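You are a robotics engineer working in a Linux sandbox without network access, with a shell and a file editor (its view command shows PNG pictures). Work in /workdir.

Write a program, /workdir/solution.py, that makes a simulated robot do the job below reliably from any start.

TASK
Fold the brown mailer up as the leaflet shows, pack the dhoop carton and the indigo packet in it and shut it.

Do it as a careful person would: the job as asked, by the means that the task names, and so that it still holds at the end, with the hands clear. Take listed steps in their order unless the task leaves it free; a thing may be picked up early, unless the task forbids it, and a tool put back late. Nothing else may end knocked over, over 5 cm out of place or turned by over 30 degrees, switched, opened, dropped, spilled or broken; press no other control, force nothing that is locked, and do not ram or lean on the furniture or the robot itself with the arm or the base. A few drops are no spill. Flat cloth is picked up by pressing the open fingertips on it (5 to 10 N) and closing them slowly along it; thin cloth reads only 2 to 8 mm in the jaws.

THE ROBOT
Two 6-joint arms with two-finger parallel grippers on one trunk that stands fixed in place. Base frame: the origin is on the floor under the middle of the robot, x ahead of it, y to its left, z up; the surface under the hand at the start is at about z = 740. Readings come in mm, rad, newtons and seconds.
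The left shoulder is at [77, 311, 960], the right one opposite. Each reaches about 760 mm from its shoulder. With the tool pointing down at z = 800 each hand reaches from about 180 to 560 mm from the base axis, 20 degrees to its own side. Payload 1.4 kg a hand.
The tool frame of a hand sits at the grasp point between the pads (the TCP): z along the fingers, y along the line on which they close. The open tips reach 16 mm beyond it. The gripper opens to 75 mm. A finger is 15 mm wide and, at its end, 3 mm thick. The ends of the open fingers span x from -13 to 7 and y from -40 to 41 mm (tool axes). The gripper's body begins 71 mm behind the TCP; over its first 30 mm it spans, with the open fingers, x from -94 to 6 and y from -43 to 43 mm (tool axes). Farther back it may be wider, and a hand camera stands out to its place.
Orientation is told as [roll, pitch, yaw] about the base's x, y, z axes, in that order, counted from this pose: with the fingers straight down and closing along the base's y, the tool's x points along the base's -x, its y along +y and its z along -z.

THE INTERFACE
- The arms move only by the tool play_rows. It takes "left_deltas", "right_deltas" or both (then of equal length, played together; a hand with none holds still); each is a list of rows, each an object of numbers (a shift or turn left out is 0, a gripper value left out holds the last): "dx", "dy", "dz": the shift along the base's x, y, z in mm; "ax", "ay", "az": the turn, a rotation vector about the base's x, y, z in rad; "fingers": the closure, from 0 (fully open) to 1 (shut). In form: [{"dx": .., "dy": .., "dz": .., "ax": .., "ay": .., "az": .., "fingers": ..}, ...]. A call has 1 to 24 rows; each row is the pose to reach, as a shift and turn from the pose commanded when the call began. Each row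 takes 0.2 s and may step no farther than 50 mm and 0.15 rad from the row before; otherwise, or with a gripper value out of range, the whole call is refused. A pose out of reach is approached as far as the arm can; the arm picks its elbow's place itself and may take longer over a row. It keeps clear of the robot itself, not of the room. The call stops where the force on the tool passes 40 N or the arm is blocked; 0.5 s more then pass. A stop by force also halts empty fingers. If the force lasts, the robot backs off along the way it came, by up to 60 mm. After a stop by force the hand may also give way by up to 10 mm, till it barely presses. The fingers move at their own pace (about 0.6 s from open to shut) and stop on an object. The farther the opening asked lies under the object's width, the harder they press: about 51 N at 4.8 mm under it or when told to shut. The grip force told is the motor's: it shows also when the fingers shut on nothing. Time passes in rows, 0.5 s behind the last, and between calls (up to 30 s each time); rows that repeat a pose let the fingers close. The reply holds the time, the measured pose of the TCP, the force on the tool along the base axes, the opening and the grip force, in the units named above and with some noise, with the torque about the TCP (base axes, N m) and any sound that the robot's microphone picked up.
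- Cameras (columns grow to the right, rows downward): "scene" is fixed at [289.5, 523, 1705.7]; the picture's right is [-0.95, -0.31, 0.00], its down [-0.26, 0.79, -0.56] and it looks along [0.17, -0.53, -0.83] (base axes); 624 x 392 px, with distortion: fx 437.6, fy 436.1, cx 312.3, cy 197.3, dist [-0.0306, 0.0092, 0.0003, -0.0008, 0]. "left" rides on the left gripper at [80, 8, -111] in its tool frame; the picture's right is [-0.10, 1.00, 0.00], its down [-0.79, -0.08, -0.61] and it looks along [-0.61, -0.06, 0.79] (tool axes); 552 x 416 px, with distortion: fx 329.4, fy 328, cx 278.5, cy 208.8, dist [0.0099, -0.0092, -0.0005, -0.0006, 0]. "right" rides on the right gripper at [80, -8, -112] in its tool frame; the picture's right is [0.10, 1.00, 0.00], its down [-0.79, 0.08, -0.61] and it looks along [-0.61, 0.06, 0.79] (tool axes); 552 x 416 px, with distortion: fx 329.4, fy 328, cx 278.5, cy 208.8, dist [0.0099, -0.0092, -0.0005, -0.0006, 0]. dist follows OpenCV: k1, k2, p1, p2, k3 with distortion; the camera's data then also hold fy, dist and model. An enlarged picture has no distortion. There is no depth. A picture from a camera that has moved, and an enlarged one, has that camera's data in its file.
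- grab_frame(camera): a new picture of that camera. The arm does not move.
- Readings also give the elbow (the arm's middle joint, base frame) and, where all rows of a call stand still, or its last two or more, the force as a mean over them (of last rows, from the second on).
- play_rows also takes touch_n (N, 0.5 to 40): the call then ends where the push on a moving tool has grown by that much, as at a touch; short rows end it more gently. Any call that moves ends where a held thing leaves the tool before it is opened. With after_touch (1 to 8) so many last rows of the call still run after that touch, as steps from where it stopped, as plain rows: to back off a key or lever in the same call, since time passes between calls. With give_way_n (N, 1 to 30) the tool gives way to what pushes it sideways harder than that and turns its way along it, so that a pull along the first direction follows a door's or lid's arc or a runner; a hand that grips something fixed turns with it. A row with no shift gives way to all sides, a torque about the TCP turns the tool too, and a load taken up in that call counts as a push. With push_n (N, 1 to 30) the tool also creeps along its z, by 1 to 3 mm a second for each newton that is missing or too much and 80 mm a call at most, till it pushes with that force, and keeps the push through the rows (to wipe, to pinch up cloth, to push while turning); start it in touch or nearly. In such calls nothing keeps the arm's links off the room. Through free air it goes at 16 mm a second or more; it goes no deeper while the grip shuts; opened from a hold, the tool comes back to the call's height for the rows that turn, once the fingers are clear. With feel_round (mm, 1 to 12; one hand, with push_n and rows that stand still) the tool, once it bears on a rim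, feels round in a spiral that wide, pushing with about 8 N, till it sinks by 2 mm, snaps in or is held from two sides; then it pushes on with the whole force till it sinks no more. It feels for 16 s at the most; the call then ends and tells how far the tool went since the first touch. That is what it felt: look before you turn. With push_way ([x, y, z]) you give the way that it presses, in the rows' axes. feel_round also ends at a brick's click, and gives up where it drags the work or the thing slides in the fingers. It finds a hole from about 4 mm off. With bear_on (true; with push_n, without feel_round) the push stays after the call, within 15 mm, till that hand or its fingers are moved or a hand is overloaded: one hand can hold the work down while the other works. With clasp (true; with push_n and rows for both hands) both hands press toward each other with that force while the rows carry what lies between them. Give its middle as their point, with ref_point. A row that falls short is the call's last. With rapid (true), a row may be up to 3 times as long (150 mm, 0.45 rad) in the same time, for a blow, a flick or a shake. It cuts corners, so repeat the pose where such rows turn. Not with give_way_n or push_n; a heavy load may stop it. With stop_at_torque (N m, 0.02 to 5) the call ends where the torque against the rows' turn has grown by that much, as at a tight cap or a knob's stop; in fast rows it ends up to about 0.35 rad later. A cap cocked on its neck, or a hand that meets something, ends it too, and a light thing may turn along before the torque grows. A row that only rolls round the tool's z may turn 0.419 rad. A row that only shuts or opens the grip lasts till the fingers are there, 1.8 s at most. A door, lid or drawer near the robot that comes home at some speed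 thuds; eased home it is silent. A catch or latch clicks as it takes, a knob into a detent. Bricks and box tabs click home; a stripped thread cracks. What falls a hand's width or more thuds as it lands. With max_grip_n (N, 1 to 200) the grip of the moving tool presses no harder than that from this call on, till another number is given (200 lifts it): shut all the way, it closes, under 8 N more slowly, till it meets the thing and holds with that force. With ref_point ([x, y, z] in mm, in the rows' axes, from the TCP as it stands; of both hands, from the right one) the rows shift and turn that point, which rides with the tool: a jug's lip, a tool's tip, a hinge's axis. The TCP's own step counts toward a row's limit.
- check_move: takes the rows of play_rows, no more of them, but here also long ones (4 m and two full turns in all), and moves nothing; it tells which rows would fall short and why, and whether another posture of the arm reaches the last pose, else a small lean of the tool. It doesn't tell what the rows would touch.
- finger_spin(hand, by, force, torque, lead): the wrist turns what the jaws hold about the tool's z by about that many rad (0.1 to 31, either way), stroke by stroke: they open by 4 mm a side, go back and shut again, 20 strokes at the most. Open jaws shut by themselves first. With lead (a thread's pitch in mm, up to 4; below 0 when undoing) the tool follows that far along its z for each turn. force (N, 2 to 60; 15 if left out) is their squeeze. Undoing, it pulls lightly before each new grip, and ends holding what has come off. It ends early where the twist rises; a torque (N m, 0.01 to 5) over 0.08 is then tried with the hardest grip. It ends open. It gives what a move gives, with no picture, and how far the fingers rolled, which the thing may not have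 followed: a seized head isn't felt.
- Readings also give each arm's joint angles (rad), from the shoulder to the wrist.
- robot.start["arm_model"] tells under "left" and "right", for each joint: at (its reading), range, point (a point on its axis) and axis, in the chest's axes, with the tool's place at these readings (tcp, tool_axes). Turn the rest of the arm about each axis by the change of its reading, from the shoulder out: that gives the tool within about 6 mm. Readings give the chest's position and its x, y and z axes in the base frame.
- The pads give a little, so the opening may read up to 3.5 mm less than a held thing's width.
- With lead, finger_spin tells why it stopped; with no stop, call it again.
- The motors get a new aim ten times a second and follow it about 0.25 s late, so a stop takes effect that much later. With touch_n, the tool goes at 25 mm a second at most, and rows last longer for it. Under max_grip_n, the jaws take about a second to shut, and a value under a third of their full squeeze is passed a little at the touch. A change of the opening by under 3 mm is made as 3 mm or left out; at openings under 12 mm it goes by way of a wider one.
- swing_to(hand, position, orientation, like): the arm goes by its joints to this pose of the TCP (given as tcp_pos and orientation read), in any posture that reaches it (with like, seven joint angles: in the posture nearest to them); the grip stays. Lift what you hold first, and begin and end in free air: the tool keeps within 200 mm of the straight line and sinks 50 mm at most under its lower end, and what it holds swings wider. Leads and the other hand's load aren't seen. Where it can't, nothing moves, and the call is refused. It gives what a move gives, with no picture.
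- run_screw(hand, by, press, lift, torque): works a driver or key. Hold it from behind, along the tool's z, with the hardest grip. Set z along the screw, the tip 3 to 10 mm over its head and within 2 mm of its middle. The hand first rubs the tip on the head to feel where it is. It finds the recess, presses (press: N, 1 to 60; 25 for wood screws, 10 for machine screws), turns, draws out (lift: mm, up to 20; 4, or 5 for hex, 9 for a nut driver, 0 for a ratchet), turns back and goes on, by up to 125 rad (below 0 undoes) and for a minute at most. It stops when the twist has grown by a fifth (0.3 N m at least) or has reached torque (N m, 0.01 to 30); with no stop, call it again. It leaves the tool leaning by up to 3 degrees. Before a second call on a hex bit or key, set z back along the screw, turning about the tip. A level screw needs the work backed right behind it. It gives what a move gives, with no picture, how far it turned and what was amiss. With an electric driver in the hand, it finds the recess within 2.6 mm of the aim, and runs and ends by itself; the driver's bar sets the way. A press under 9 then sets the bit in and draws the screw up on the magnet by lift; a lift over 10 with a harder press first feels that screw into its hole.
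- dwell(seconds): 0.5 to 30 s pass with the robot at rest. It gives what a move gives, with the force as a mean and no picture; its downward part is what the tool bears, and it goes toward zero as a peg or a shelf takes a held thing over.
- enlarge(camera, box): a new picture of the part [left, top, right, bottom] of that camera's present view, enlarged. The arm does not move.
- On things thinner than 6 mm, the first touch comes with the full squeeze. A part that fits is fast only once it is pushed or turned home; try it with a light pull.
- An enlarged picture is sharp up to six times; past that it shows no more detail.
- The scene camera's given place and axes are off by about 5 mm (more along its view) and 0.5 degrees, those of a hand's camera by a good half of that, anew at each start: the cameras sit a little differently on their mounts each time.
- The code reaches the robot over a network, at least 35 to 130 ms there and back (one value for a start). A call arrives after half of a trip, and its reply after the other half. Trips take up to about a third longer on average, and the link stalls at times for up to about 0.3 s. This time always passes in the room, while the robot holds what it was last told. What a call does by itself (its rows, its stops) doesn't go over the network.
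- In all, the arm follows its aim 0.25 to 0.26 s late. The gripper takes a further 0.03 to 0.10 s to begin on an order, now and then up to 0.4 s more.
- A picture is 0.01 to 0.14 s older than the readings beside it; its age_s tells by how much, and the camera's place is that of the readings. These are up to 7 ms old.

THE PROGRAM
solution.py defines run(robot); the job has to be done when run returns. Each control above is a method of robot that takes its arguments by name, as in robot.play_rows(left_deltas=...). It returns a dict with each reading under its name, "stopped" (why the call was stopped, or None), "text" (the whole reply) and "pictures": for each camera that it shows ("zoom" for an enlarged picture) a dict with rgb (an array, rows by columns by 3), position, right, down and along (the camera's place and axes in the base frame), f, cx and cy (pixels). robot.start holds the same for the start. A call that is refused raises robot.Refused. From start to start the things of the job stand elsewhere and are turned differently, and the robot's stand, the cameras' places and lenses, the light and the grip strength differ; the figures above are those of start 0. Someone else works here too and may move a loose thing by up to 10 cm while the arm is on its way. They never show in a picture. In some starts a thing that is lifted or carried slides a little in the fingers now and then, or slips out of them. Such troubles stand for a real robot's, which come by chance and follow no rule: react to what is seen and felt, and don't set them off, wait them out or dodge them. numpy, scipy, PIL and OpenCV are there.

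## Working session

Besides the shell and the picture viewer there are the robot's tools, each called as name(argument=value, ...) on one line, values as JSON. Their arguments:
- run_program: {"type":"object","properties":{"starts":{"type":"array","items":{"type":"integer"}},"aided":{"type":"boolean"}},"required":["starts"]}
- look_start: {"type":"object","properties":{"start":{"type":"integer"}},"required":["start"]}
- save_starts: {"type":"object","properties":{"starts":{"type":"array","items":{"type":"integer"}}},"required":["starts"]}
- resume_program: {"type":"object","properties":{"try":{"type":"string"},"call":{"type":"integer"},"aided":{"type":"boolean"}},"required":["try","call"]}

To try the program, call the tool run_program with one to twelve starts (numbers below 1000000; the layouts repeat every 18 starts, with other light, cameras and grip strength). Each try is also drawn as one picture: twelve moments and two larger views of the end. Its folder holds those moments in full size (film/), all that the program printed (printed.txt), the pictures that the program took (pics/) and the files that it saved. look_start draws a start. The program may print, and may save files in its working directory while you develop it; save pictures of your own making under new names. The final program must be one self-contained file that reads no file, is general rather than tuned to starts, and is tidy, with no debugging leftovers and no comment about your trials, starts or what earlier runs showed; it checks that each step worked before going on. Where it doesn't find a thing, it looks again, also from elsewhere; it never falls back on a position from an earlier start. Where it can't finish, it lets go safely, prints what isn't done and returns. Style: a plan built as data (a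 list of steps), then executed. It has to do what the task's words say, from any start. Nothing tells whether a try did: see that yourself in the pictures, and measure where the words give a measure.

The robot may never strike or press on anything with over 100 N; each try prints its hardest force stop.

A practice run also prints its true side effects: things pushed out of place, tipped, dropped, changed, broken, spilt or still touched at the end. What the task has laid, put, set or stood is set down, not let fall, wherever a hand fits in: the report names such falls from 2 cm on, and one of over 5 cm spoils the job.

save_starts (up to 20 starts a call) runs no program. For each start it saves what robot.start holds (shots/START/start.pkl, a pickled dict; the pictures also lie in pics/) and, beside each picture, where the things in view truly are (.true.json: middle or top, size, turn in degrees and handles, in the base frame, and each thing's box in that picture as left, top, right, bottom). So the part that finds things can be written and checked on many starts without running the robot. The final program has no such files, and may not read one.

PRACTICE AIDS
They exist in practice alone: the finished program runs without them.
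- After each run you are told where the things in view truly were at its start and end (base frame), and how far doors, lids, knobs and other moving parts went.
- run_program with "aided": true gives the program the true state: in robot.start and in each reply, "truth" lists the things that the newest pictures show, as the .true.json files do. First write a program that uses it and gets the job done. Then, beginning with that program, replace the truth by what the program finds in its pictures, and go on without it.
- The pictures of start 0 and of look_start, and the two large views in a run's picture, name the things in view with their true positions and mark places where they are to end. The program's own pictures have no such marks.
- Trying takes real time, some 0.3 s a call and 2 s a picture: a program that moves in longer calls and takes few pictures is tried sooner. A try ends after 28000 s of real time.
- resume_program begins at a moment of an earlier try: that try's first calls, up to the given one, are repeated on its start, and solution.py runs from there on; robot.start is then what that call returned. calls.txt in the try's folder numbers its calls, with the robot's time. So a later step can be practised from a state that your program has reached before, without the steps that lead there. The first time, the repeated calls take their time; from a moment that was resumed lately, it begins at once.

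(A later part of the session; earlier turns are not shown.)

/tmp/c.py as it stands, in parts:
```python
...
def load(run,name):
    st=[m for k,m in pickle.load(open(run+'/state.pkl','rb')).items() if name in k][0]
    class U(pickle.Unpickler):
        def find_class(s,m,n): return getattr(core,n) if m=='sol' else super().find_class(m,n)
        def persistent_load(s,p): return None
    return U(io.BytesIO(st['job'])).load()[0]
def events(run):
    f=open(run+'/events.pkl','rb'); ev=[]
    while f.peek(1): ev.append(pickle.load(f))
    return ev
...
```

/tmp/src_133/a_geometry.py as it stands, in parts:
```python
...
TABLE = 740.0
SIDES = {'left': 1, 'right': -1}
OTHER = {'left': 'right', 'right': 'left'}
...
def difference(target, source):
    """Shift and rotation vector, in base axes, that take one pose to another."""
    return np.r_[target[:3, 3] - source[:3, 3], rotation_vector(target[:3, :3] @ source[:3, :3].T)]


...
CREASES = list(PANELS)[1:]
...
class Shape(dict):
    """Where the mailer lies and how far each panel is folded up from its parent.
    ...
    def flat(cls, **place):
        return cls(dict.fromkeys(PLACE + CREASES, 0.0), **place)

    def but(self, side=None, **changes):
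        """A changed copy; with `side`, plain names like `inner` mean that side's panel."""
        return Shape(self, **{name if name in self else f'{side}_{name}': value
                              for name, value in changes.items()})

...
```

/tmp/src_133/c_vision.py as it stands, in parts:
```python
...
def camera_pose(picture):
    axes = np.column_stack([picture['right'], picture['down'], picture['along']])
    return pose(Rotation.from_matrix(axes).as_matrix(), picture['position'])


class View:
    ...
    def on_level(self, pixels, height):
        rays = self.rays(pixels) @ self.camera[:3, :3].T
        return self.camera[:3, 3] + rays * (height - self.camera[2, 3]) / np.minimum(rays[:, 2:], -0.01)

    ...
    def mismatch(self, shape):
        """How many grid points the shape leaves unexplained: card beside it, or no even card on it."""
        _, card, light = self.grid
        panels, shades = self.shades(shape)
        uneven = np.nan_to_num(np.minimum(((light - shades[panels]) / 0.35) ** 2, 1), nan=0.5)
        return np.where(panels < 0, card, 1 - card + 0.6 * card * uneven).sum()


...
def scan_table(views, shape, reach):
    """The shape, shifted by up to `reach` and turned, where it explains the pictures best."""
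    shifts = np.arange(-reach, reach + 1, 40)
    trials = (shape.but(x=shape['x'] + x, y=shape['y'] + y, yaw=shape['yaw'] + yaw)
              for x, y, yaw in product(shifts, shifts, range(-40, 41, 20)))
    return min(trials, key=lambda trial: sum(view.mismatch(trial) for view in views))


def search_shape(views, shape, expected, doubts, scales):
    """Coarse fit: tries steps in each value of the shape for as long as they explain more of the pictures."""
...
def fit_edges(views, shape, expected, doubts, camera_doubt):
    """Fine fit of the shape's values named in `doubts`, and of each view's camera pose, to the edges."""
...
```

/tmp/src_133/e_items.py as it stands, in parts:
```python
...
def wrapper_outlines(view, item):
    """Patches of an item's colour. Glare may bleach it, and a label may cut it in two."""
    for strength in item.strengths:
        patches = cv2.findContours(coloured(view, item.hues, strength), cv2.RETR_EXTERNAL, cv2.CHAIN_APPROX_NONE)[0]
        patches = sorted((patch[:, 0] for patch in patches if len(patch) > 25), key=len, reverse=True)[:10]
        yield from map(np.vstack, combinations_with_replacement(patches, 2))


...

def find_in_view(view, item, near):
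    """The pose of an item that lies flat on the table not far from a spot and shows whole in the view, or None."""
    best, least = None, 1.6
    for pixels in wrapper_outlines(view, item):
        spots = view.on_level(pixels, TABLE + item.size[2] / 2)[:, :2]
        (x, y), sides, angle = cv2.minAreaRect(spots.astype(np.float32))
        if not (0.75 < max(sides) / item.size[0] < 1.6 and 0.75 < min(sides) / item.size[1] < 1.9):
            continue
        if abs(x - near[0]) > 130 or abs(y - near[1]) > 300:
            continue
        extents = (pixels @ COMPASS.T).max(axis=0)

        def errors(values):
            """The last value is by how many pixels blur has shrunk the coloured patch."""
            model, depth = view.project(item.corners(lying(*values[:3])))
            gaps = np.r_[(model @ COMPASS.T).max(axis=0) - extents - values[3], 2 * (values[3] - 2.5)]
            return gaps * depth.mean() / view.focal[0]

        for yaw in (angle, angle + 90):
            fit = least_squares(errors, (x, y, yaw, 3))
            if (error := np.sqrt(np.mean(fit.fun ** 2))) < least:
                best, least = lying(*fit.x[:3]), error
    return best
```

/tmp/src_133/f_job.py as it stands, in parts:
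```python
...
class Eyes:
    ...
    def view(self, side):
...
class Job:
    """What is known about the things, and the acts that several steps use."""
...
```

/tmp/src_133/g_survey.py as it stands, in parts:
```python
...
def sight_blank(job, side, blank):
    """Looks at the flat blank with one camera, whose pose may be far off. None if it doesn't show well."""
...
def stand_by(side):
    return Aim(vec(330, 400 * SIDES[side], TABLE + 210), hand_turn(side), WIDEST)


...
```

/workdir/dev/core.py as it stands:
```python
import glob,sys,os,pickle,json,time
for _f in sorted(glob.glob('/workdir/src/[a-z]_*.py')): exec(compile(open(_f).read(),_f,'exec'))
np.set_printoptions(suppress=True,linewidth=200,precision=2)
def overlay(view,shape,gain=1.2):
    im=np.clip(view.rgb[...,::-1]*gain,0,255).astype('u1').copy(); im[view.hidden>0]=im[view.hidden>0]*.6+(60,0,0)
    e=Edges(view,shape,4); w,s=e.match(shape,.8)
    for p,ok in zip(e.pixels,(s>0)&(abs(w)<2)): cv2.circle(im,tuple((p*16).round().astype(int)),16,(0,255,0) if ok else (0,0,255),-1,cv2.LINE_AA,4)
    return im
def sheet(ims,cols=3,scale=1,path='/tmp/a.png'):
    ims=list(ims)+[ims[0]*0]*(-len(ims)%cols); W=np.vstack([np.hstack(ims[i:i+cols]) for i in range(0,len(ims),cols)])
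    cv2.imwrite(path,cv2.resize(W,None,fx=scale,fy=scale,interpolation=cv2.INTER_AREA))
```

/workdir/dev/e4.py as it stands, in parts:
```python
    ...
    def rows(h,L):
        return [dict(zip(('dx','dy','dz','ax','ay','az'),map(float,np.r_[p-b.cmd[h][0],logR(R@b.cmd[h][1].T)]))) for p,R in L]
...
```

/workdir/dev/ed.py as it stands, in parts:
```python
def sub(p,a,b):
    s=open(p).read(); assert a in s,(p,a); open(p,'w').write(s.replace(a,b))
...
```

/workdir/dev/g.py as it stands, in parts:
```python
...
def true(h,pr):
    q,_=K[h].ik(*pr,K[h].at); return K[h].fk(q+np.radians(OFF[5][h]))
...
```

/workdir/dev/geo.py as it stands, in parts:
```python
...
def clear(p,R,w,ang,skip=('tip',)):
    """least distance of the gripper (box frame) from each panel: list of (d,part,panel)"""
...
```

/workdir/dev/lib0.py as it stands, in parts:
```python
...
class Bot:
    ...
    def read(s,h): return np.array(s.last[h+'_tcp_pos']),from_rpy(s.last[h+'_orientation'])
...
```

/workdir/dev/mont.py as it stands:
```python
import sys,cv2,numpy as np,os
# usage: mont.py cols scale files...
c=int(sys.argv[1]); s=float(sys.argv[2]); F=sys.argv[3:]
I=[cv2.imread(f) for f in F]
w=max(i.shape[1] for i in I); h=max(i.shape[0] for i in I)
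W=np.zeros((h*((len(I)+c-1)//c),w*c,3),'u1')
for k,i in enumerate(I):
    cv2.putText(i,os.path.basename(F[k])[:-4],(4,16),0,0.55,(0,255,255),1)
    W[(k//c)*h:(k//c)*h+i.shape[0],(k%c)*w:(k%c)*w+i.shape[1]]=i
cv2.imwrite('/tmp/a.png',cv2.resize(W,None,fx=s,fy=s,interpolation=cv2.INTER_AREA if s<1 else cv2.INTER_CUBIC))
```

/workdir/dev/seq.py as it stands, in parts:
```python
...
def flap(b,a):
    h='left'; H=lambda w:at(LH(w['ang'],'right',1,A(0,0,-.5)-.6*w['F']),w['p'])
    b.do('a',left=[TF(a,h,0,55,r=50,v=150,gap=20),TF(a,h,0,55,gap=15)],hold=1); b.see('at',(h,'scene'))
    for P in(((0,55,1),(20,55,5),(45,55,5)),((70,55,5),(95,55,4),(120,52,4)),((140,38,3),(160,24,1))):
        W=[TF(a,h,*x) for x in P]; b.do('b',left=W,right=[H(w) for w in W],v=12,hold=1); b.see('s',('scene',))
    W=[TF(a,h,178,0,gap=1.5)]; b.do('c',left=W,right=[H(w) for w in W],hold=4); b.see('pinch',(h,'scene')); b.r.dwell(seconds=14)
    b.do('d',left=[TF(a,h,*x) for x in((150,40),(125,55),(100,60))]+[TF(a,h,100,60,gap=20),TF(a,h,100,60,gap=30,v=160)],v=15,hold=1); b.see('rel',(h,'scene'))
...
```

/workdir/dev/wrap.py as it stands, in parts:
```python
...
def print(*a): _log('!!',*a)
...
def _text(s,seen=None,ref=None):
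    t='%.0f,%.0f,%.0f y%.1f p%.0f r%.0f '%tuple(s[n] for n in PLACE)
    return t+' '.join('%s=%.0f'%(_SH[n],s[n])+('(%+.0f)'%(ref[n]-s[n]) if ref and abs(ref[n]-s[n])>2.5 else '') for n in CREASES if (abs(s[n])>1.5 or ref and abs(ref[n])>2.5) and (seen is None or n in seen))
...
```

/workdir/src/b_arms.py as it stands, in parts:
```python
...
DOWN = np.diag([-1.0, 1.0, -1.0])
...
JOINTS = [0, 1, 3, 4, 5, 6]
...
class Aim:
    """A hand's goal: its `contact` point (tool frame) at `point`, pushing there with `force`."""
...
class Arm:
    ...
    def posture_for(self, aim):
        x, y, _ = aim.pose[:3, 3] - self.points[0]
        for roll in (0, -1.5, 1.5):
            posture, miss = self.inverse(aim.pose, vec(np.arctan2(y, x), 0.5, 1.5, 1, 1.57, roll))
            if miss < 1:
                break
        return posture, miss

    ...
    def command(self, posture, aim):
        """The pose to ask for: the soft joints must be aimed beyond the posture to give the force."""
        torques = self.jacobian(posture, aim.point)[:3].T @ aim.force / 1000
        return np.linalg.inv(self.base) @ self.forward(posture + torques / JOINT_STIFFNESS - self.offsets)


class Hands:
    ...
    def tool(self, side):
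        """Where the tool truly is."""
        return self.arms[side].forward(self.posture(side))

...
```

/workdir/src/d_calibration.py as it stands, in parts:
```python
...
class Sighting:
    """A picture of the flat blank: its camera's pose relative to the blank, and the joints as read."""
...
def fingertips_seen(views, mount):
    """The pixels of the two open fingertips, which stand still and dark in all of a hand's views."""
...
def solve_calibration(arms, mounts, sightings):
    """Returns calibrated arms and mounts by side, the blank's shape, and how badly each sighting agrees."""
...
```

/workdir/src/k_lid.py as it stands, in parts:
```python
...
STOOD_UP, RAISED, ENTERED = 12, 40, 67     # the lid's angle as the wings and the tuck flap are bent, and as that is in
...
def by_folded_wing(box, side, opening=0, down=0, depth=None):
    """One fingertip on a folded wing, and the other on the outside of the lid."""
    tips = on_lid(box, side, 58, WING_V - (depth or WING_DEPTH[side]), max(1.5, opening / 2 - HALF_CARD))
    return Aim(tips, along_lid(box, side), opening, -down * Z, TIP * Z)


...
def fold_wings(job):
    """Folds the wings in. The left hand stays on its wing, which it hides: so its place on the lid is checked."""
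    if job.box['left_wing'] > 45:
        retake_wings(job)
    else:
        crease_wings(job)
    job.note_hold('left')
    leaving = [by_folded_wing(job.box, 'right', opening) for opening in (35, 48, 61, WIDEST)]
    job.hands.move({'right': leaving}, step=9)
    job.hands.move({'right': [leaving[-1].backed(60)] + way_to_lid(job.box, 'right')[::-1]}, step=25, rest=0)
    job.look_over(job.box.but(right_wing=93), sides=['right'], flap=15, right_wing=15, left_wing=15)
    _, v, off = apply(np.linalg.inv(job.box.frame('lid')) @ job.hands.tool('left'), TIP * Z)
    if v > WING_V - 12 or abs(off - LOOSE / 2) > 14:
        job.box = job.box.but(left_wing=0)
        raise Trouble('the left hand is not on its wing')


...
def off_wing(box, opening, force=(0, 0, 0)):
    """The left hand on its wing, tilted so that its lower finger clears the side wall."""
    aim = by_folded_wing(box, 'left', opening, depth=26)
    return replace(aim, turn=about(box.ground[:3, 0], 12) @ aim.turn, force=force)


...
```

```bash
cd /workdir; cat > dev/recal2.py <<'EOF'
"""rebuilds the sightings of a FINAL run from its pictures: python3 dev/recal2.py runs/147_start251"""
exec(open('/workdir/dev/core.py').read())
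import types
run=sys.argv[1]; n=run.split('start')[1]
start=pickle.load(open(f'shots/{n}/start.pkl','rb'))
class R: pass
rb=R(); rb.start=start; rb.Refused=KeyError
job=Job(rb); H=job.hands
def pic(f):
    p=json.load(open(f[:-3]+'json')); p['rgb']=cv2.imread(f)[...,::-1].copy(); return p
files=sorted(f for f in glob.glob(run+'/pics/*.png') if not os.path.basename(f).startswith('000'))
def setpose(side,tool):
    q=H.arms[side].posture_for(Aim(tool[:3,3],tool[:3,:3]))[0]
    j=list(start[f'{side}_joint angles'])
    for k,i in enumerate(JOINTS): j[i]=q[k]
    H.readings=dict(H.readings); H.readings[f'{side}_joint angles']=j; H.readings[f'{side}_tcp_pos']=tool[:3,3]
    H.readings[f'{side}_orientation']=Rotation.from_matrix(tool[:3,:3]@DOWN).as_euler('xyz')
def sight(f,blank):
    side='left' if 'left' in f else 'right'; p=pic(f)
    setpose(side,camera_pose(p)@np.linalg.inv(job.eyes.told[side])); setpose(OTHER[side],stand_by(OTHER[side]).pose)
    job.eyes.robot=types.SimpleNamespace(grab_frame=lambda camera:{'pictures':{camera:p}})
    return sight_blank(job,side,blank)
if __name__=='__main__' and sys.argv[0].endswith('recal2.py'):
  ALL=[]
  for a in range(int(sys.argv[2])):
    S=[]; blank=job.box; names=[]
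    for k,f in enumerate(files[18*a:18*a+18]):
        s=sight(f,blank)
        if s and k%9==0: blank=s.blank
        if s: S.append(s); names.append(os.path.basename(f)[:-4])
        else: print('none',f)
    arms,mounts,box,err=solve_calibration(H.arms,job.eyes.told,S)
    print(names); print(err,{h:np.degrees(o.offsets).round(1).tolist() for h,o in arms.items()},[round(box[k],1) for k in('x','y','yaw')])
    print({h:difference(mounts[h],job.eyes.told[h])*(1,1,1,57,57,57) for h in SIDES},{h:fingertips_seen([s.view for s in S if s.side==h],job.eyes.told[h]).round(1).tolist() for h in SIDES})
    ALL.append((S,names))
    if a==0: sheet([overlay(s.view,s.blank) for s in S],5,.58)
  pickle.dump([([ (s.side,s.joints,s.view.camera,dict(s.blank),s.information) for s in S],n) for S,n in ALL],open('/tmp/s251.pkl','wb'))
EOF
OMP_NUM_THREADS=1 python3 dev/recal2.py runs/147_start251 4; python3 - <<'EOF'
import json
for t in json.load(open('/workdir/shots/251/pics/000_scene.true.json')):
    if isinstance(t,dict) and t.get('name')=='brown mailer': print(t)
EOF
```

```text
none runs/147_start251/pics/005_left.png
none runs/147_start251/pics/007_left.png
none runs/147_start251/pics/022_left.png
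none runs/147_start251/pics/031_right.png
none runs/147_start251/pics/041_right.png
none runs/147_start251/pics/046_right.png
['002_left', '010_left', '012_left', '015_left', '017_left', '020_left', '026_right', '029_right', '034_right', '036_right', '039_right', '044_right']
[1.77 1.42 1.49 0.58 1.52 1.49 1.71 1.57 2.18 1.29 3.65 1.33] {'left': [-0.4, -0.8, 0.8, 4.6, -1.3, -1.6], 'right': [-0.3, -0.6, 0.9, -0.4, 1.1, -3.4]} [np.float64(381.3), np.float64(65.4), np.float64(-31.4)]
{'left': array([ 0.03, -2.01,  1.88, -0.23, -0.02,  0.09]), 'right': array([-3.1 , -0.08,  2.12,  0.14, -0.25,  0.13])} {'left': [[372.0, 164.3], [194.1, 179.4]], 'right': [[371.7, 170.1], [190.6, 155.3]]}
none runs/147_start251/pics/058_left.png
none runs/147_start251/pics/060_left.png
none runs/147_start251/pics/068_left.png
none runs/147_start251/pics/076_left.png
none runs/147_start251/pics/085_right.png
none runs/147_start251/pics/094_right.png
none runs/147_start251/pics/099_right.png
['055_left', '063_left', '066_left', '071_left', '073_left', '080_right', '082_right', '087_right', '089_right', '092_right', '097_right']
[1.75 1.41 1.96 1.45 1.08 2.24 1.99 2.13 1.35 3.69 1.11] {'left': [-0.5, -0.8, 0.8, 4.6, -1.4, -1.8], 'right': [-0.3, -0.6, 1.0, -0.4, 1.1, -3.4]} [np.float64(381.3), np.float64(65.2), np.float64(-31.4)]
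{'left': array([ 0.06, -2.12,  2.  , -0.25, -0.06,  0.04]), 'right': array([-2.98, -0.11,  2.05,  0.11, -0.28,  0.18])} {'left': [[372.1, 164.4], [194.0, 179.4]], 'right': [[371.6, 170.0], [190.6, 155.4]]}
none runs/147_start251/pics/110_left.png
none runs/147_start251/pics/112_left.png
none runs/147_start251/pics/119_left.png
none runs/147_start251/pics/126_left.png
none runs/147_start251/pics/135_right.png
none runs/147_start251/pics/148_right.png
['108_left', '115_left', '117_left', '122_left', '124_left', '130_right', '132_right', '137_right', '139_right', '141_right', '144_right', '146_right']
[1.66 1.31 2.   1.24 1.09 1.91 2.34 1.99 1.72 2.95 3.56 1.53] {'left': [-0.6, -0.8, 0.9, 4.5, -1.4, -1.8], 'right': [-0.2, -0.4, 0.8, -0.3, 1.1, -3.4]} [np.float64(381.3), np.float64(65.6), np.float64(-31.4)]
{'left': array([ 0.02, -2.12,  1.96, -0.27, -0.04,  0.09]), 'right': array([-2.72, -0.09,  2.2 ,  0.12, -0.38,  0.18])} {'left': [[372.1, 164.3], [194.1, 179.5]], 'right': [[371.7, 170.1], [190.5, 155.5]]}
none runs/147_start251/pics/159_left.png
none runs/147_start251/pics/161_left.png
none runs/147_start251/pics/168_left.png
none runs/147_start251/pics/174_left.png
none runs/147_start251/pics/182_right.png
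none runs/147_start251/pics/195_right.png
['156_left', '163_left', '165_left', '170_left', '172_left', '178_right', '180_right', '184_right', '187_right', '189_right', '191_right', '193_right']
[1.75 1.3  2.06 1.24 1.19 2.07 2.73 1.89 1.72 3.16 4.09 1.76] {'left': [-0.5, -0.8, 0.9, 4.6, -1.4, -1.7], 'right': [-0.3, -0.4, 0.9, -0.5, 1.1, -3.5]} [np.float64(381.4), np.float64(65.6), np.float64(-31.4)]
{'left': array([ 0.11, -2.15,  2.03, -0.26, -0.09,  0.08]), 'right': array([-2.77, -0.15,  2.12,  0.12, -0.36,  0.14])} {'left': [[372.2, 164.3], [194.2, 179.5]], 'right': [[371.7, 170.1], [190.6, 155.4]]}
```

View /tmp/a.png

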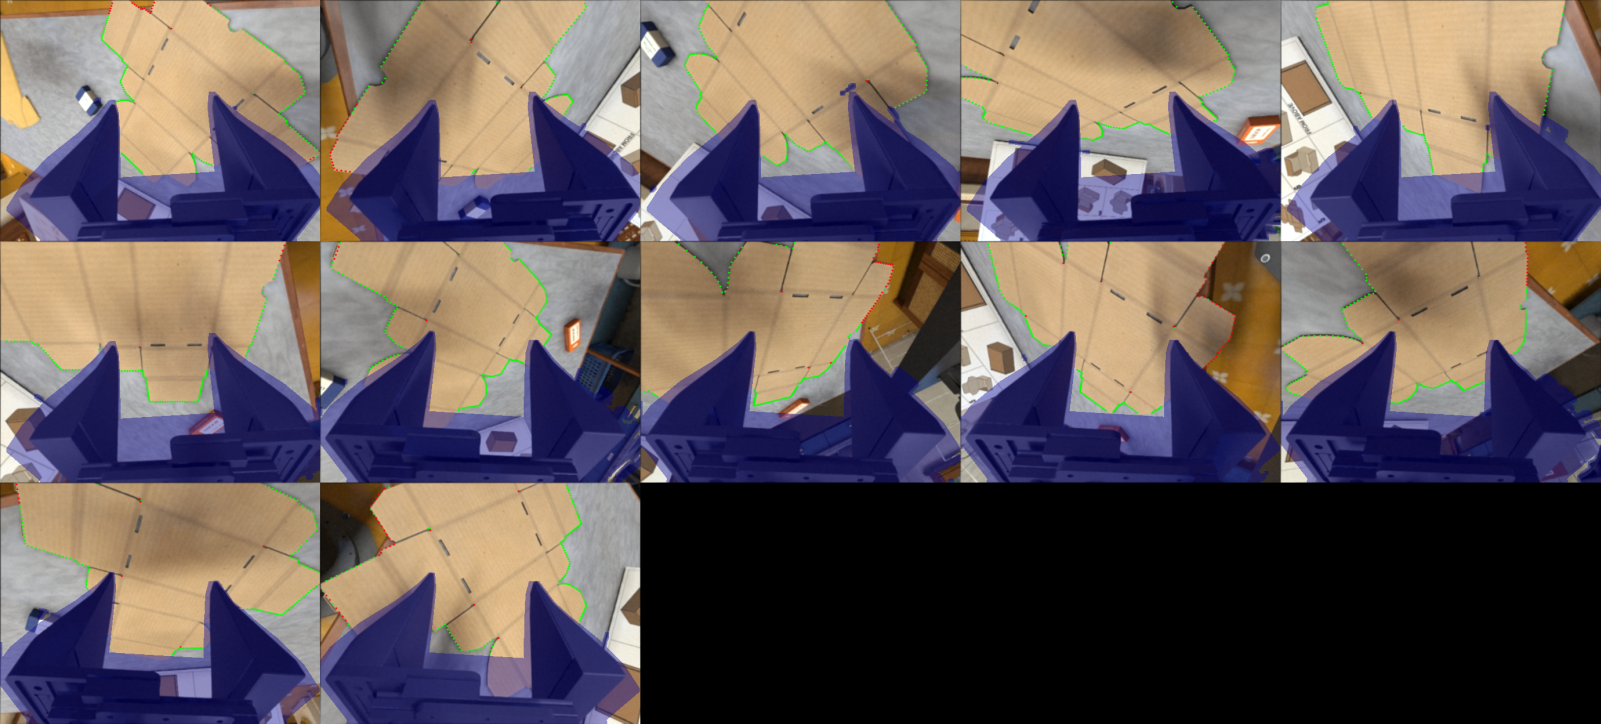

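```bash
cd /workdir; cat > /tmp/t1.py <<'EOF'
import sys; sys.argv=['x']+sys.argv[1:]
exec(open('/workdir/dev/recal2.py').read())
Q=[]
def sight_blank(job, side, blank):
    view = job.eyes.view(side); out=[]
    for reach in (0, 200):
        start = scan_table([view], blank, reach) if reach else blank
        shape, _ = search_shape([view], start, start, dict(x=30, y=30, yaw=8), (16, 8, 4, 2))
        fitted = copy(view)
        fit = fit_edges([fitted], shape, shape, {}, (30, 30, 30, 0.1, 0.1, 0.1))
        out.append((round(fit.quality,2),int(fit.seen.sum())))
        if fit.quality > 0.4 and fit.seen.sum() > 40:
            Q.append(out); return Sighting(side, view.joints, fitted, shape, fit.information)
    print(out)
for a in range(int(sys.argv[2])):
    S=[]; blank=job.box; names=[]; Q.clear()
    for k,f in enumerate(files[18*a:18*a+18]):
        s=sight(f,blank)
        if s and k%9==0: blank=s.blank
        if s: S.append(s); names.append(os.path.basename(f)[:-4])
        else: print('none',f)
    arms,mounts,box,err=solve_calibration(H.arms,job.eyes.told,S)
    print(' '.join(f'{n[:5]}{q}:{e:.1f}' for n,q,e in zip(names,Q,err)).replace('np.float64',''))
    print({h:np.degrees(o.offsets).round(1).tolist() for h,o in arms.items()},[round(box[k],1) for k in('x','y','yaw')])
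    if a==0: sheet([overlay(s.view,s.blank) for s,q in zip(S,Q) if q[-1][0]<=.7],3,.8)
pickle.dump((arms,mounts),open('/tmp/cal.pkl','wb'))
EOF
OMP_NUM_THREADS=1 python3 /tmp/t1.py runs/147_start251 2; python3 -c "
import json
d=json.load(open('/workdir/shots/251/pics/000_scene.true.json')); d=d if isinstance(d,list) else d.get('things',d)
print([t for t in d if t['name']=='brown mailer'])"
```

```text
002_l[((0.08), 16), ((0.82), 154)]:2.1 005_l[((0.67), 137)]:1.1 007_l[((0.61), 98)]:1.3 010_l[((0.73), 91)]:1.1 012_l[((0.93), 161)]:1.1 015_l[((0.93), 160)]:0.5 017_l[((0.91), 115)]:1.6 020_l[((0.89), 120)]:1.9 022_l[((0.5), 69)]:1.9 026_r[((0.92), 176)]:1.5 029_r[((0.72), 120)]:2.2 031_r[((0.66), 73)]:2.1 034_r[((0.72), 130)]:2.1 036_r[((0.88), 175)]:1.7 039_r[((0.87), 134)]:3.2 041_r[((0.41), 101)]:11.9 044_r[((0.76), 126)]:2.0 046_r[((0.63), 93)]:2.3
{'left': [-0.4, -1.1, 1.2, 4.6, -1.3, -1.5], 'right': [-0.3, -0.5, 0.8, -0.3, 1.2, -3.3]} [np.float64(381.3), np.float64(66.1), np.float64(-31.3)]
[(np.float64(0.31), 61), (np.float64(0.34), 69)]
none runs/147_start251/pics/068_left.png
055_l[((0.1), 29), ((0.73), 154)]:2.3 058_l[((0.67), 144)]:1.5 060_l[((0.59), 93)]:1.0 063_l[((0.7), 88)]:0.8 066_l[((0.94), 163)]:1.6 071_l[((0.91), 114)]:1.6 073_l[((0.91), 133)]:1.4 076_l[((0.5), 66)]:2.1 080_r[((0.92), 180)]:1.9 082_r[((0.73), 125)]:3.0 085_r[((0.65), 72)]:1.8 087_r[((0.73), 135)]:1.5 089_r[((0.88), 175)]:2.0 092_r[((0.87), 137)]:3.2 094_r[((0.56), 128)]:3.7 097_r[((0.76), 129)]:2.0 099_r[((0.65), 95)]:2.3
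{'left': [-0.5, -1.0, 1.1, 4.5, -1.3, -1.5], 'right': [-0.3, -0.5, 0.9, -0.3, 1.2, -3.5]} [np.float64(381.3), np.float64(65.8), np.float64(-31.3)]
[{'name': 'brown mailer', 'centre': [380.0, 66.0, 741.0], 'size': [186.0, 113.0, 3.0], 'yaw': -121.0, 'tilt': 0, 'foot_top_z': [740.0, 743.0], 'box': [252, 200, 313, 274]}]
```

View /tmp/a.png

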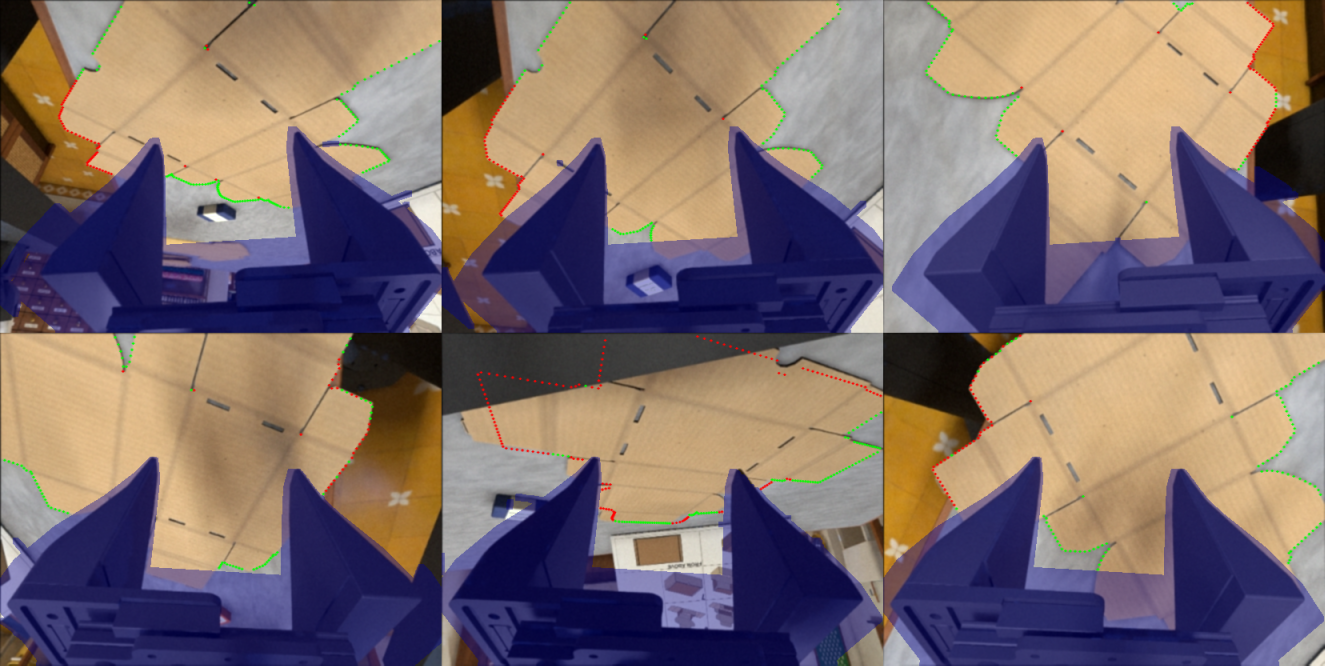

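```bash
cd /workdir; cat > /tmp/t2.py <<'EOF'
import sys; sys.argv=['x','runs/147_start251']
exec(open('/workdir/dev/recal2.py').read())
def txt(s): return '%.0f,%.0f y%.1f '%(s['x'],s['y'],s['yaw'])+' '.join('%s=%.0f'%(n,s[n]) for n in('front','back','lid','flap','left_wing','right_wing'))
S=[]; blank=job.box
for k,f in enumerate(files[54:72]):
    s=sight(f,blank)
    if s and k%9==0: blank=s.blank
    if s: S.append(s)
arms,mounts,box,err=solve_calibration(H.arms,job.eyes.told,S)
raw=H.arms
def view(name,left=None):
    f=run+'/pics/'+name+'.png'; side=name.split('_')[1]; p=pic(f); H.arms=raw
    setpose(side,camera_pose(p)@np.linalg.inv(job.eyes.told[side]))
    o=OTHER[side]; a=left or stand_by(o); q=arms[o].posture_for(a)[0]; setpose(o,arms[o].command(q,replace(a,force=(0,0,0)))); H.readings[o+'_width']=a.opening
    H.arms=arms; job.eyes.mounts=mounts
    job.eyes.robot=types.SimpleNamespace(grab_frame=lambda camera:{'pictures':{camera:p}})
    return job.eyes.view(side)
b=Shape.flat(x=450).but(front=89,back=89,lid=12,flap=58,right_wing=93,left_wing=143)
for s in SIDES: b=b.but(s,outer=90,top=90,inner=90,front_ear=90,back_ear=90)
def look(v,expected,others=(),**doubts):
    doubts = dict(x=10, y=10, yaw=4) | {name: 8 for name in CREASES if expected[name]} | doubts
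    fits=[Job.fit([v],sh,sh,doubts) for sh in (expected,*others)]
    for f in fits: print('   q%.2f n%d mis%.0f'%(f.quality,f.seen.sum(),v.mismatch(f.shape)),txt(f.shape))
    return fits
ims=[]
for n1,n2 in(('564_right','572_right'),('617_right','623_right')):
    v=view(n1,by_folded_wing(b,'left',22)); f=look(v,b,flap=15,right_wing=15,left_wing=15)[0]; b1=f.shape
    e=b1.but(lid=ENTERED,flap=101,left_wing=155); v=view(n2,off_wing(e.but(lid=68),16))
    F=look(v,e,[e.but(flap=60),e.but(lid=58)]); ims+=[overlay(v,f.shape)[20:260,120:480] for f in F]
    pickle.dump((v,dict(e)),open(f'/tmp/v_{n2}.pkl','wb'))
sheet(ims,3,1.4)
EOF
OMP_NUM_THREADS=1 python3 /tmp/t2.py
```

```text
   q0.67 n248 mis406 440,12 y-2.2 front=97 back=93 lid=9 flap=49 left_wing=145 right_wing=95
   q0.82 n182 mis195 443,20 y8.7 front=91 back=94 lid=61 flap=101 left_wing=155 right_wing=88
   q0.81 n199 mis213 443,21 y8.3 front=93 back=94 lid=61 flap=93 left_wing=155 right_wing=103
   q0.83 n206 mis200 443,20 y8.5 front=92 back=94 lid=61 flap=97 left_wing=155 right_wing=102
   q0.85 n227 mis317 453,5 y0.8 front=92 back=93 lid=20 flap=60 left_wing=143 right_wing=98
   q0.85 n193 mis210 463,14 y9.2 front=91 back=95 lid=62 flap=93 left_wing=155 right_wing=99
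   q0.85 n185 mis214 463,14 y9.2 front=91 back=94 lid=63 flap=92 left_wing=155 right_wing=92
   q0.65 n190 mis209 462,15 y9.2 front=94 back=94 lid=38 flap=115 left_wing=155 right_wing=96
```

View /tmp/a.png

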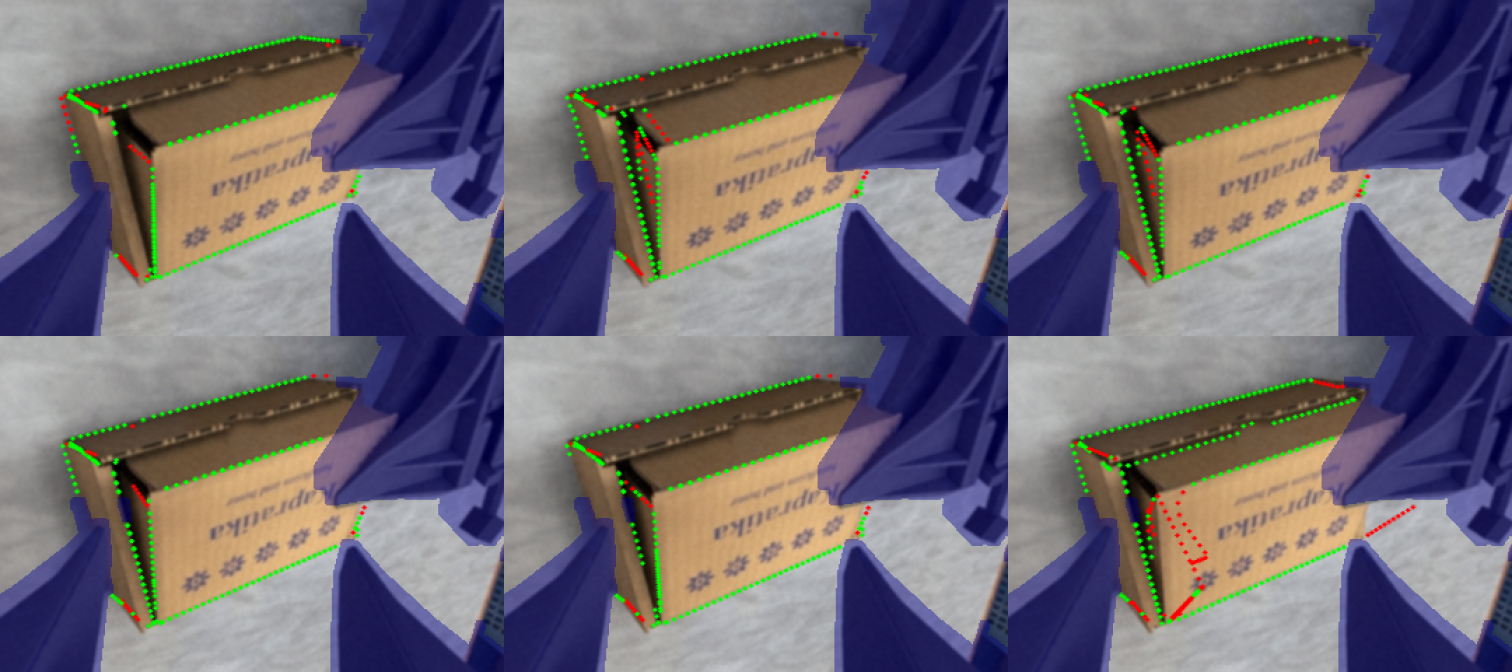

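```bash
cd /workdir; python3 - <<'EOF'
import glob,pickle
for w in('tuck_flap_in','shut_lid'):
  print(w); rows=[]
  for f in sorted(glob.glob('runs/1[34]*/look*.pkl')):
    if f<'runs/136': continue
    d=pickle.load(open(f,'rb'))
    if d['where'].endswith(w) and d['truth']:
        g,t=d['got'],d['truth']
        rows.append('%s est B%.0f L%.0f S%.1f T%.0f | true L%.0f S%.1f T%.0f'%(f[5:17].replace('start',''),g['back'],g['lid'],g['back']+g['lid'],g['flap'],t['lid'],t['back']+t['lid'],t['flap']))
  print('\n'.join(rows))
EOF
```

```text
tuck_flap_in
137_151 est B93 L60 S152.8 T104 | true L62 S153.2 T106
138_151 est B92 L67 S159.2 T101 | true L68 S159.6 T104
139_151 est B93 L70 S162.9 T52 | true L71 S161.8 T53
139_151 est B92 L70 S162.3 T103 | true L72 S162.8 T102
140_151 est B93 L67 S159.8 T105 | true L69 S160.3 T104
141_151 est B93 L66 S158.3 T107 | true L68 S158.7 T104
143_174 est B94 L65 S159.2 T97 | true L70 S160.7 T104
143_175 est B93 L66 S158.6 T98 | true L69 S159.8 T104
143_176 est B93 L68 S160.3 T92 | true L70 S160.6 T104
143_177 est B92 L66 S158.3 T96 | true L68 S158.8 T104
143_178 est B93 L64 S157.2 T95 | true L66 S157.4 T105
143_179 est B93 L65 S157.5 T98 | true L68 S158.9 T104
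143_180 est B93 L65 S158.4 T89 | true L68 S158.9 T104
143_181 est B80 L57 S137.9 T101 | true L84 S174.6 T44
143_182 est B94 L66 S159.3 T95 | true L68 S159.6 T104
143_183 est B94 L66 S159.8 T97 | true L70 S161.5 T104
143_184 est B93 L65 S158.4 T97 | true L68 S159.6 T104
143_185 est B92 L70 S161.8 T91 | true L72 S162.9 T103
144_181 est B92 L68 S160.0 T94 | true L70 S161.1 T104
145_181 est B94 L66 S159.8 T100 | true L71 S161.7 T103
146_186 est B92 L65 S157.0 T98 | true L66 S157.4 T104
146_187 est B91 L66 S157.3 T96 | true L66 S157.4 T104
146_188 est B94 L62 S156.2 T98 | true L67 S157.8 T105
146_189 est B94 L64 S157.7 T92 | true L67 S158.3 T104
146_190 est B93 L64 S157.2 T101 | true L66 S157.4 T104
146_191 est B92 L65 S157.7 T101 | true L66 S157.6 T104
146_192 est B94 L63 S157.0 T96 | true L67 S158.0 T105
146_193 est B93 L62 S155.5 T108 | true L66 S156.5 T104
146_194 est B93 L63 S156.3 T107 | true L66 S157.2 T104
146_195 est B92 L64 S156.5 T96 | true L66 S157.2 T104
146_196 est B92 L64 S156.0 T98 | true L66 S156.5 T104
146_197 est B94 L62 S155.8 T99 | true L66 S156.8 T105
shut_lid
138_151 est B93 L90 S183.1 T90 | true L91 S182.5 T88
139_151 est B93 L89 S182.0 T100 | true L91 S182.4 T88
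140_151 est B93 L90 S183.1 T86 | true L91 S182.4 T88
141_151 est B93 L90 S183.1 T90 | true L91 S182.4 T88
143_174 est B97 L83 S179.9 T100 | true L91 S182.4 T88
143_175 est B93 L89 S182.2 T90 | true L91 S182.5 T88
143_176 est B92 L91 S183.1 T86 | true L91 S182.4 T88
143_177 est B93 L87 S179.6 T100 | true L91 S182.4 T88
143_178 est B92 L91 S183.0 T100 | true L91 S182.4 T88
143_179 est B93 L86 S178.7 T100 | true L91 S182.4 T88
143_180 est B93 L86 S179.2 T99 | true L91 S182.5 T88
143_182 est B92 L88 S180.0 T89 | true L91 S182.4 T104
143_183 est B93 L86 S179.3 T100 | true L91 S182.4 T88
143_184 est B92 L91 S183.0 T86 | true L91 S182.4 T104
143_185 est B93 L89 S181.5 T99 | true L91 S182.4 T88
144_181 est B93 L91 S183.1 T90 | true L91 S182.4 T88
145_181 est B92 L89 S181.7 T87 | true L91 S182.4 T103
146_186 est B92 L90 S182.6 T100 | true L91 S182.3 T104
146_187 est B93 L90 S183.0 T90 | true L91 S182.5 T88
146_188 est B93 L91 S183.1 T90 | true L91 S182.4 T88
146_189 est B93 L89 S182.0 T100 | true L91 S182.4 T88
146_190 est B93 L85 S178.5 T99 | true L91 S182.4 T88
146_191 est B93 L90 S182.4 T90 | true L91 S182.4 T104
146_192 est B92 L91 S182.9 T86 | true L91 S182.4 T88
146_193 est B93 L90 S182.2 T90 | true L91 S182.4 T88
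146_194 est B93 L86 S179.3 T99 | true L91 S182.5 T88
146_195 est B93 L90 S183.1 T90 | true L91 S182.5 T104
146_196 est B92 L90 S182.2 T100 | true L91 S182.4 T88
146_197 est B93 L88 S180.8 T100 | true L91 S182.4 T88
```

```bash
cd /workdir; python3 - <<'EOF'
import glob,pickle,re,collections
# jaw readings under full grip, by step, from the recorded replies
out=collections.defaultdict(list)
for d in sorted(glob.glob('runs/14[36]_*')):
    M=pickle.load(open(d+'/state.pkl','rb')); f=open(d+'/events.pkl','rb'); E=[]
    while f.peek(1): E.append(pickle.load(f))
    marks=sorted((m['calls'],k) for k,m in M.items())
    for c,k,v in E:
        if k!='play_rows': continue
        st=[n for a,n in marks if a<c][-1]
        if st in('fold the tuck flap','fold the wings','shut the lid'):
            for h in('left','right'):
                if v[h+'_grip_force']>30 and v[h+'_width']>.5: out[st,h].append(v[h+'_width'])
import numpy as np
for k,v in out.items(): print(k,len(v),np.percentile(v,[0,10,50,90,100]))
EOF
grep -h "mv.*retake" runs/1[34]*/log.txt | cut -c1-170 | head -20
```

```text
('fold the tuck flap', 'left') 444 [2.  2.2 2.3 2.4 8.8]
('fold the wings', 'left') 120 [2.  2.2 2.3 2.4 2.4]
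    mv 440 fold_wings/retake_wings l [-25, 91, 193] e [0, -1, -2] F [2, 0, 1] w74.7 g0 r [-38, -87, 195] e [1, -1, 0] F [1, 0, 0] w75.0 g0
    mv 444 retake_wings/come_beside_lid l [12, 243, 225] e [0, 2, -3] F [2, 1, 0] w74.7 g0 r [13, -241, 227] e [1, 0, 0] F [8, -1, 4] w75.0 g0
    mv 446 retake_wings/come_beside_lid l [-2, 192, 129] e [-1, 1, 0] F [0, -2, -1] w59.8 g0 r [-2, -191, 127] e [-1, 0, -2] F [0, 1, -2] w60.1 g0
    mv 448 retake_wings/sweep_wings l [6, 102, 103] e [-3, 1, -2] F [-1, 0, -2] w54.9 g0 r [7, -101, 104] e [-3, -1, -1] F [3, -2, -2] w54.9 g0
    mv 450 retake_wings/sweep_wings l [11, 58, 106] e [4, 3, 3] F [0, 2, 1] w22.0 g0 r [10, -59, 108] e [4, -2, 5] F [0, -2, 1] w22.3 g1
    mv 452 fold_wings/retake_wings l [50, 22, 126] e [5, 3, 10] F [0, 3, 0] w5.0 g51 r [42, -94, 126] e [7, 2, 10] F [2, -2, 2] w5.3 g51
    mv 454 fold_wings/retake_wings l [31, 59, 120] e [2, 3, 0] F [0, 1, 0] w22.0 g1 r [32, -57, 119] e [3, -1, -1] F [5, 1, -1] w22.3 g1
    mv 421 fold_wings/retake_wings l [29, 96, 194] e [-2, -2, -1] F [0, 0, 0] w74.9 g0 r [-78, -45, 192] e [0, 0, -3] F [-3, -3, -1] w75.1 g0
    mv 425 retake_wings/come_beside_lid l [11, 241, 226] e [-1, 0, -1] F [3, 0, 1] w74.9 g0 r [5, -235, 220] e [0, 0, -1] F [10, 2, 2] w75.1 g0
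    mv 460 fold_wings/retake_wings l [34, 98, 195] e [0, 2, 1] F [-1, 1, 0] w74.9 g0 r [-78, -46, 193] e [1, -1, -2] F [2, 0, 0] w75.1 g0
    mv 464 retake_wings/come_beside_lid l [14, 240, 227] e [2, 0, 0] F [2, 0, 3] w74.9 g0 r [6, -233, 220] e [0, 2, -1] F [-5, -1, -1] w75.1 g0
    mv 500 fold_wings/retake_wings l [32, 97, 196] e [0, 0, 1] F [-1, 0, 0] w74.9 g0 r [-78, -45, 192] e [0, 0, -3] F [1, 0, 0] w75.1 g0
    mv 504 retake_wings/come_beside_lid l [11, 240, 228] e [0, -1, 1] F [2, 0, 1] w74.9 g0 r [6, -236, 221] e [1, 0, 1] F [-6, -1, -1] w75.1 g0
```

```bash
cd /workdir; P=runs/147_start251/pics; python3 dev/mont.py 4 0.72 $P/564_right.png $P/583_left.png $P/584_right.png $P/602_left.png $P/603_right.png $P/605_left.png $P/606_right.png $P/617_right.png
```

```text
(no output)
```

View /tmp/a.png

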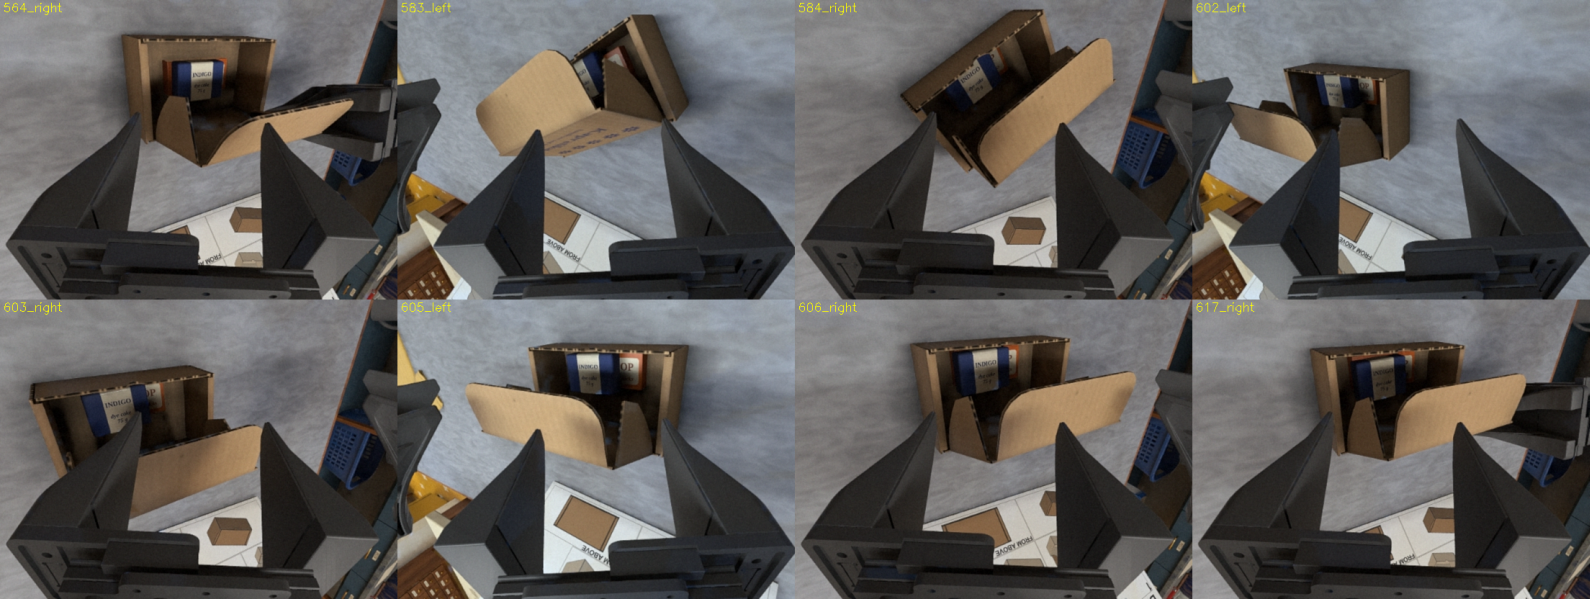

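```bash
cd /workdir
cat dev/ed.py dev/x3.py; grep -n "box\['back'\] + box\['lid'\]\|\['back'\] +" src/*.py; grep -n "def placed" -A14 src/h_walls.py; grep -n "def way_between" -A8 src/*.py; grep -n "def back_wall_folded" -A4 src/*.py
python3 - <<'EOF'
import sys; sys.path.insert(0,'/workdir/dev')
from ed import *
p='/workdir/src/e_items.py'
sub(p,'''def find_in_view(view, item, near):
''','''def patches_on_table(view, item, near, least):
    """Outlines in an item's colour that lie near a spot, with its size or at `least` a share of its sides."""
    for pixels in wrapper_outlines(view, item):
        spots = view.on_level(pixels, TABLE + item.size[2] / 2)[:, :2]
        (x, y), sides, angle = cv2.minAreaRect(spots.astype(np.float32))
        if (least < max(sides) / item.size[0] < 1.6 and least < min(sides) / item.size[1] < 1.9
                and abs(x - near[0]) < near[2] and abs(y - near[1]) < 300):
            yield pixels, (x, y, angle)


def find_in_view(view, item, near):
''') if 0 else None
EOF
```

```text
def sub(p,a,b):
    s=open(p).read(); assert a in s,(p,a); open(p,'w').write(s.replace(a,b))
def between(p,a,b,new):
    s=open(p).read(); i=s.index(a); j=s.index(b,i+1) if b else len(s); open(p,'w').write(s[:i]+new+s[j:])

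_TUCK = TUCKING; _tuck0 = tuck_flap_in
def tuck_flap_in(job):
    global TUCKING
    TUCKING = _TUCK if job.attempt else tuple((l, min(t, 75), r, min(f, 2)) for l, t, r, f in _TUCK)
    _tuck0(job)
src/h_walls.py:137:            aim.turn = about(box.ground[:3, 1], min(0, box['back'] + box['lid'] - box['pitch'] - 77)) @ aim.turn
src/h_walls.py:159:    back, bent, tip = job.box['back'], max(0, job.box['lid']), min(0, job.box['back'] + job.box['lid'] - 68)
src/i_sides.py:49:        if job.box['back'] > resting['back'] + 3:
src/k_lid.py:75:    box = standing(box, max(88, box['back'] + box['lid']))
src/k_lid.py:111:    angle = box['back'] + box['lid']
src/k_lid.py:115:    angles = np.linspace(max(angle, 64), box['back'] + RAISED, 6)
8:def placed(job, x, **changes):
9-    """The mailer square to the robot and as near to `x` as the free part of the table allows.
10-    The leaflet's stand leans back, so raised panels may reach farther."""
11-    box = job.box.but(x=0, y=job.lane, yaw=0, z=0, roll=0, pitch=0).but(**changes)
12-    nearest = job.room[0] + 35 + FLOOR_U * np.interp(box['pitch'], (0, 25), (1, -1))
13-    reach = ((box.outline() - TABLE * Z) @ (1, 0, -0.5)).max()
14-    return box.but(x=max(nearest, min(x, job.room[1] + 15 - reach)))
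15-
16-
17-def cramped(job):
18-    """From 0 to 1: how near to the shelf the flat blank has to lie."""
19-    return np.interp(placed(job, 340, back=0, lid=0)['x'], (290, 340), (1, 0))
20-
21-
22-def hold_for_tipping(job, sides):
src/h_walls.py:26:def way_between(box, place):
src/h_walls.py-27-    return [box.but(**{name: box[name] + (place[name] - box[name]) * share for name in ('x', 'y', 'yaw')})
src/h_walls.py-28-            for share in np.linspace(0, 1, 5)]
src/h_walls.py-29-
src/h_walls.py-30-
src/h_walls.py-31-def lies_at(box, place, within):
src/h_walls.py-32-    return np.hypot(box['x'] - place['x'], box['y'] - place['y']) < within and abs(box['yaw']) < within / 3
src/h_walls.py-33-
src/h_walls.py-34-
src/h_walls.py:183:def back_wall_folded(job):
src/h_walls.py-184-    return job.box['back'] > 72 and job.box['lid'] < -15
src/h_walls.py-185-
src/h_walls.py-186-
src/h_walls.py-187-def fold_ear(job, side, wall):
```

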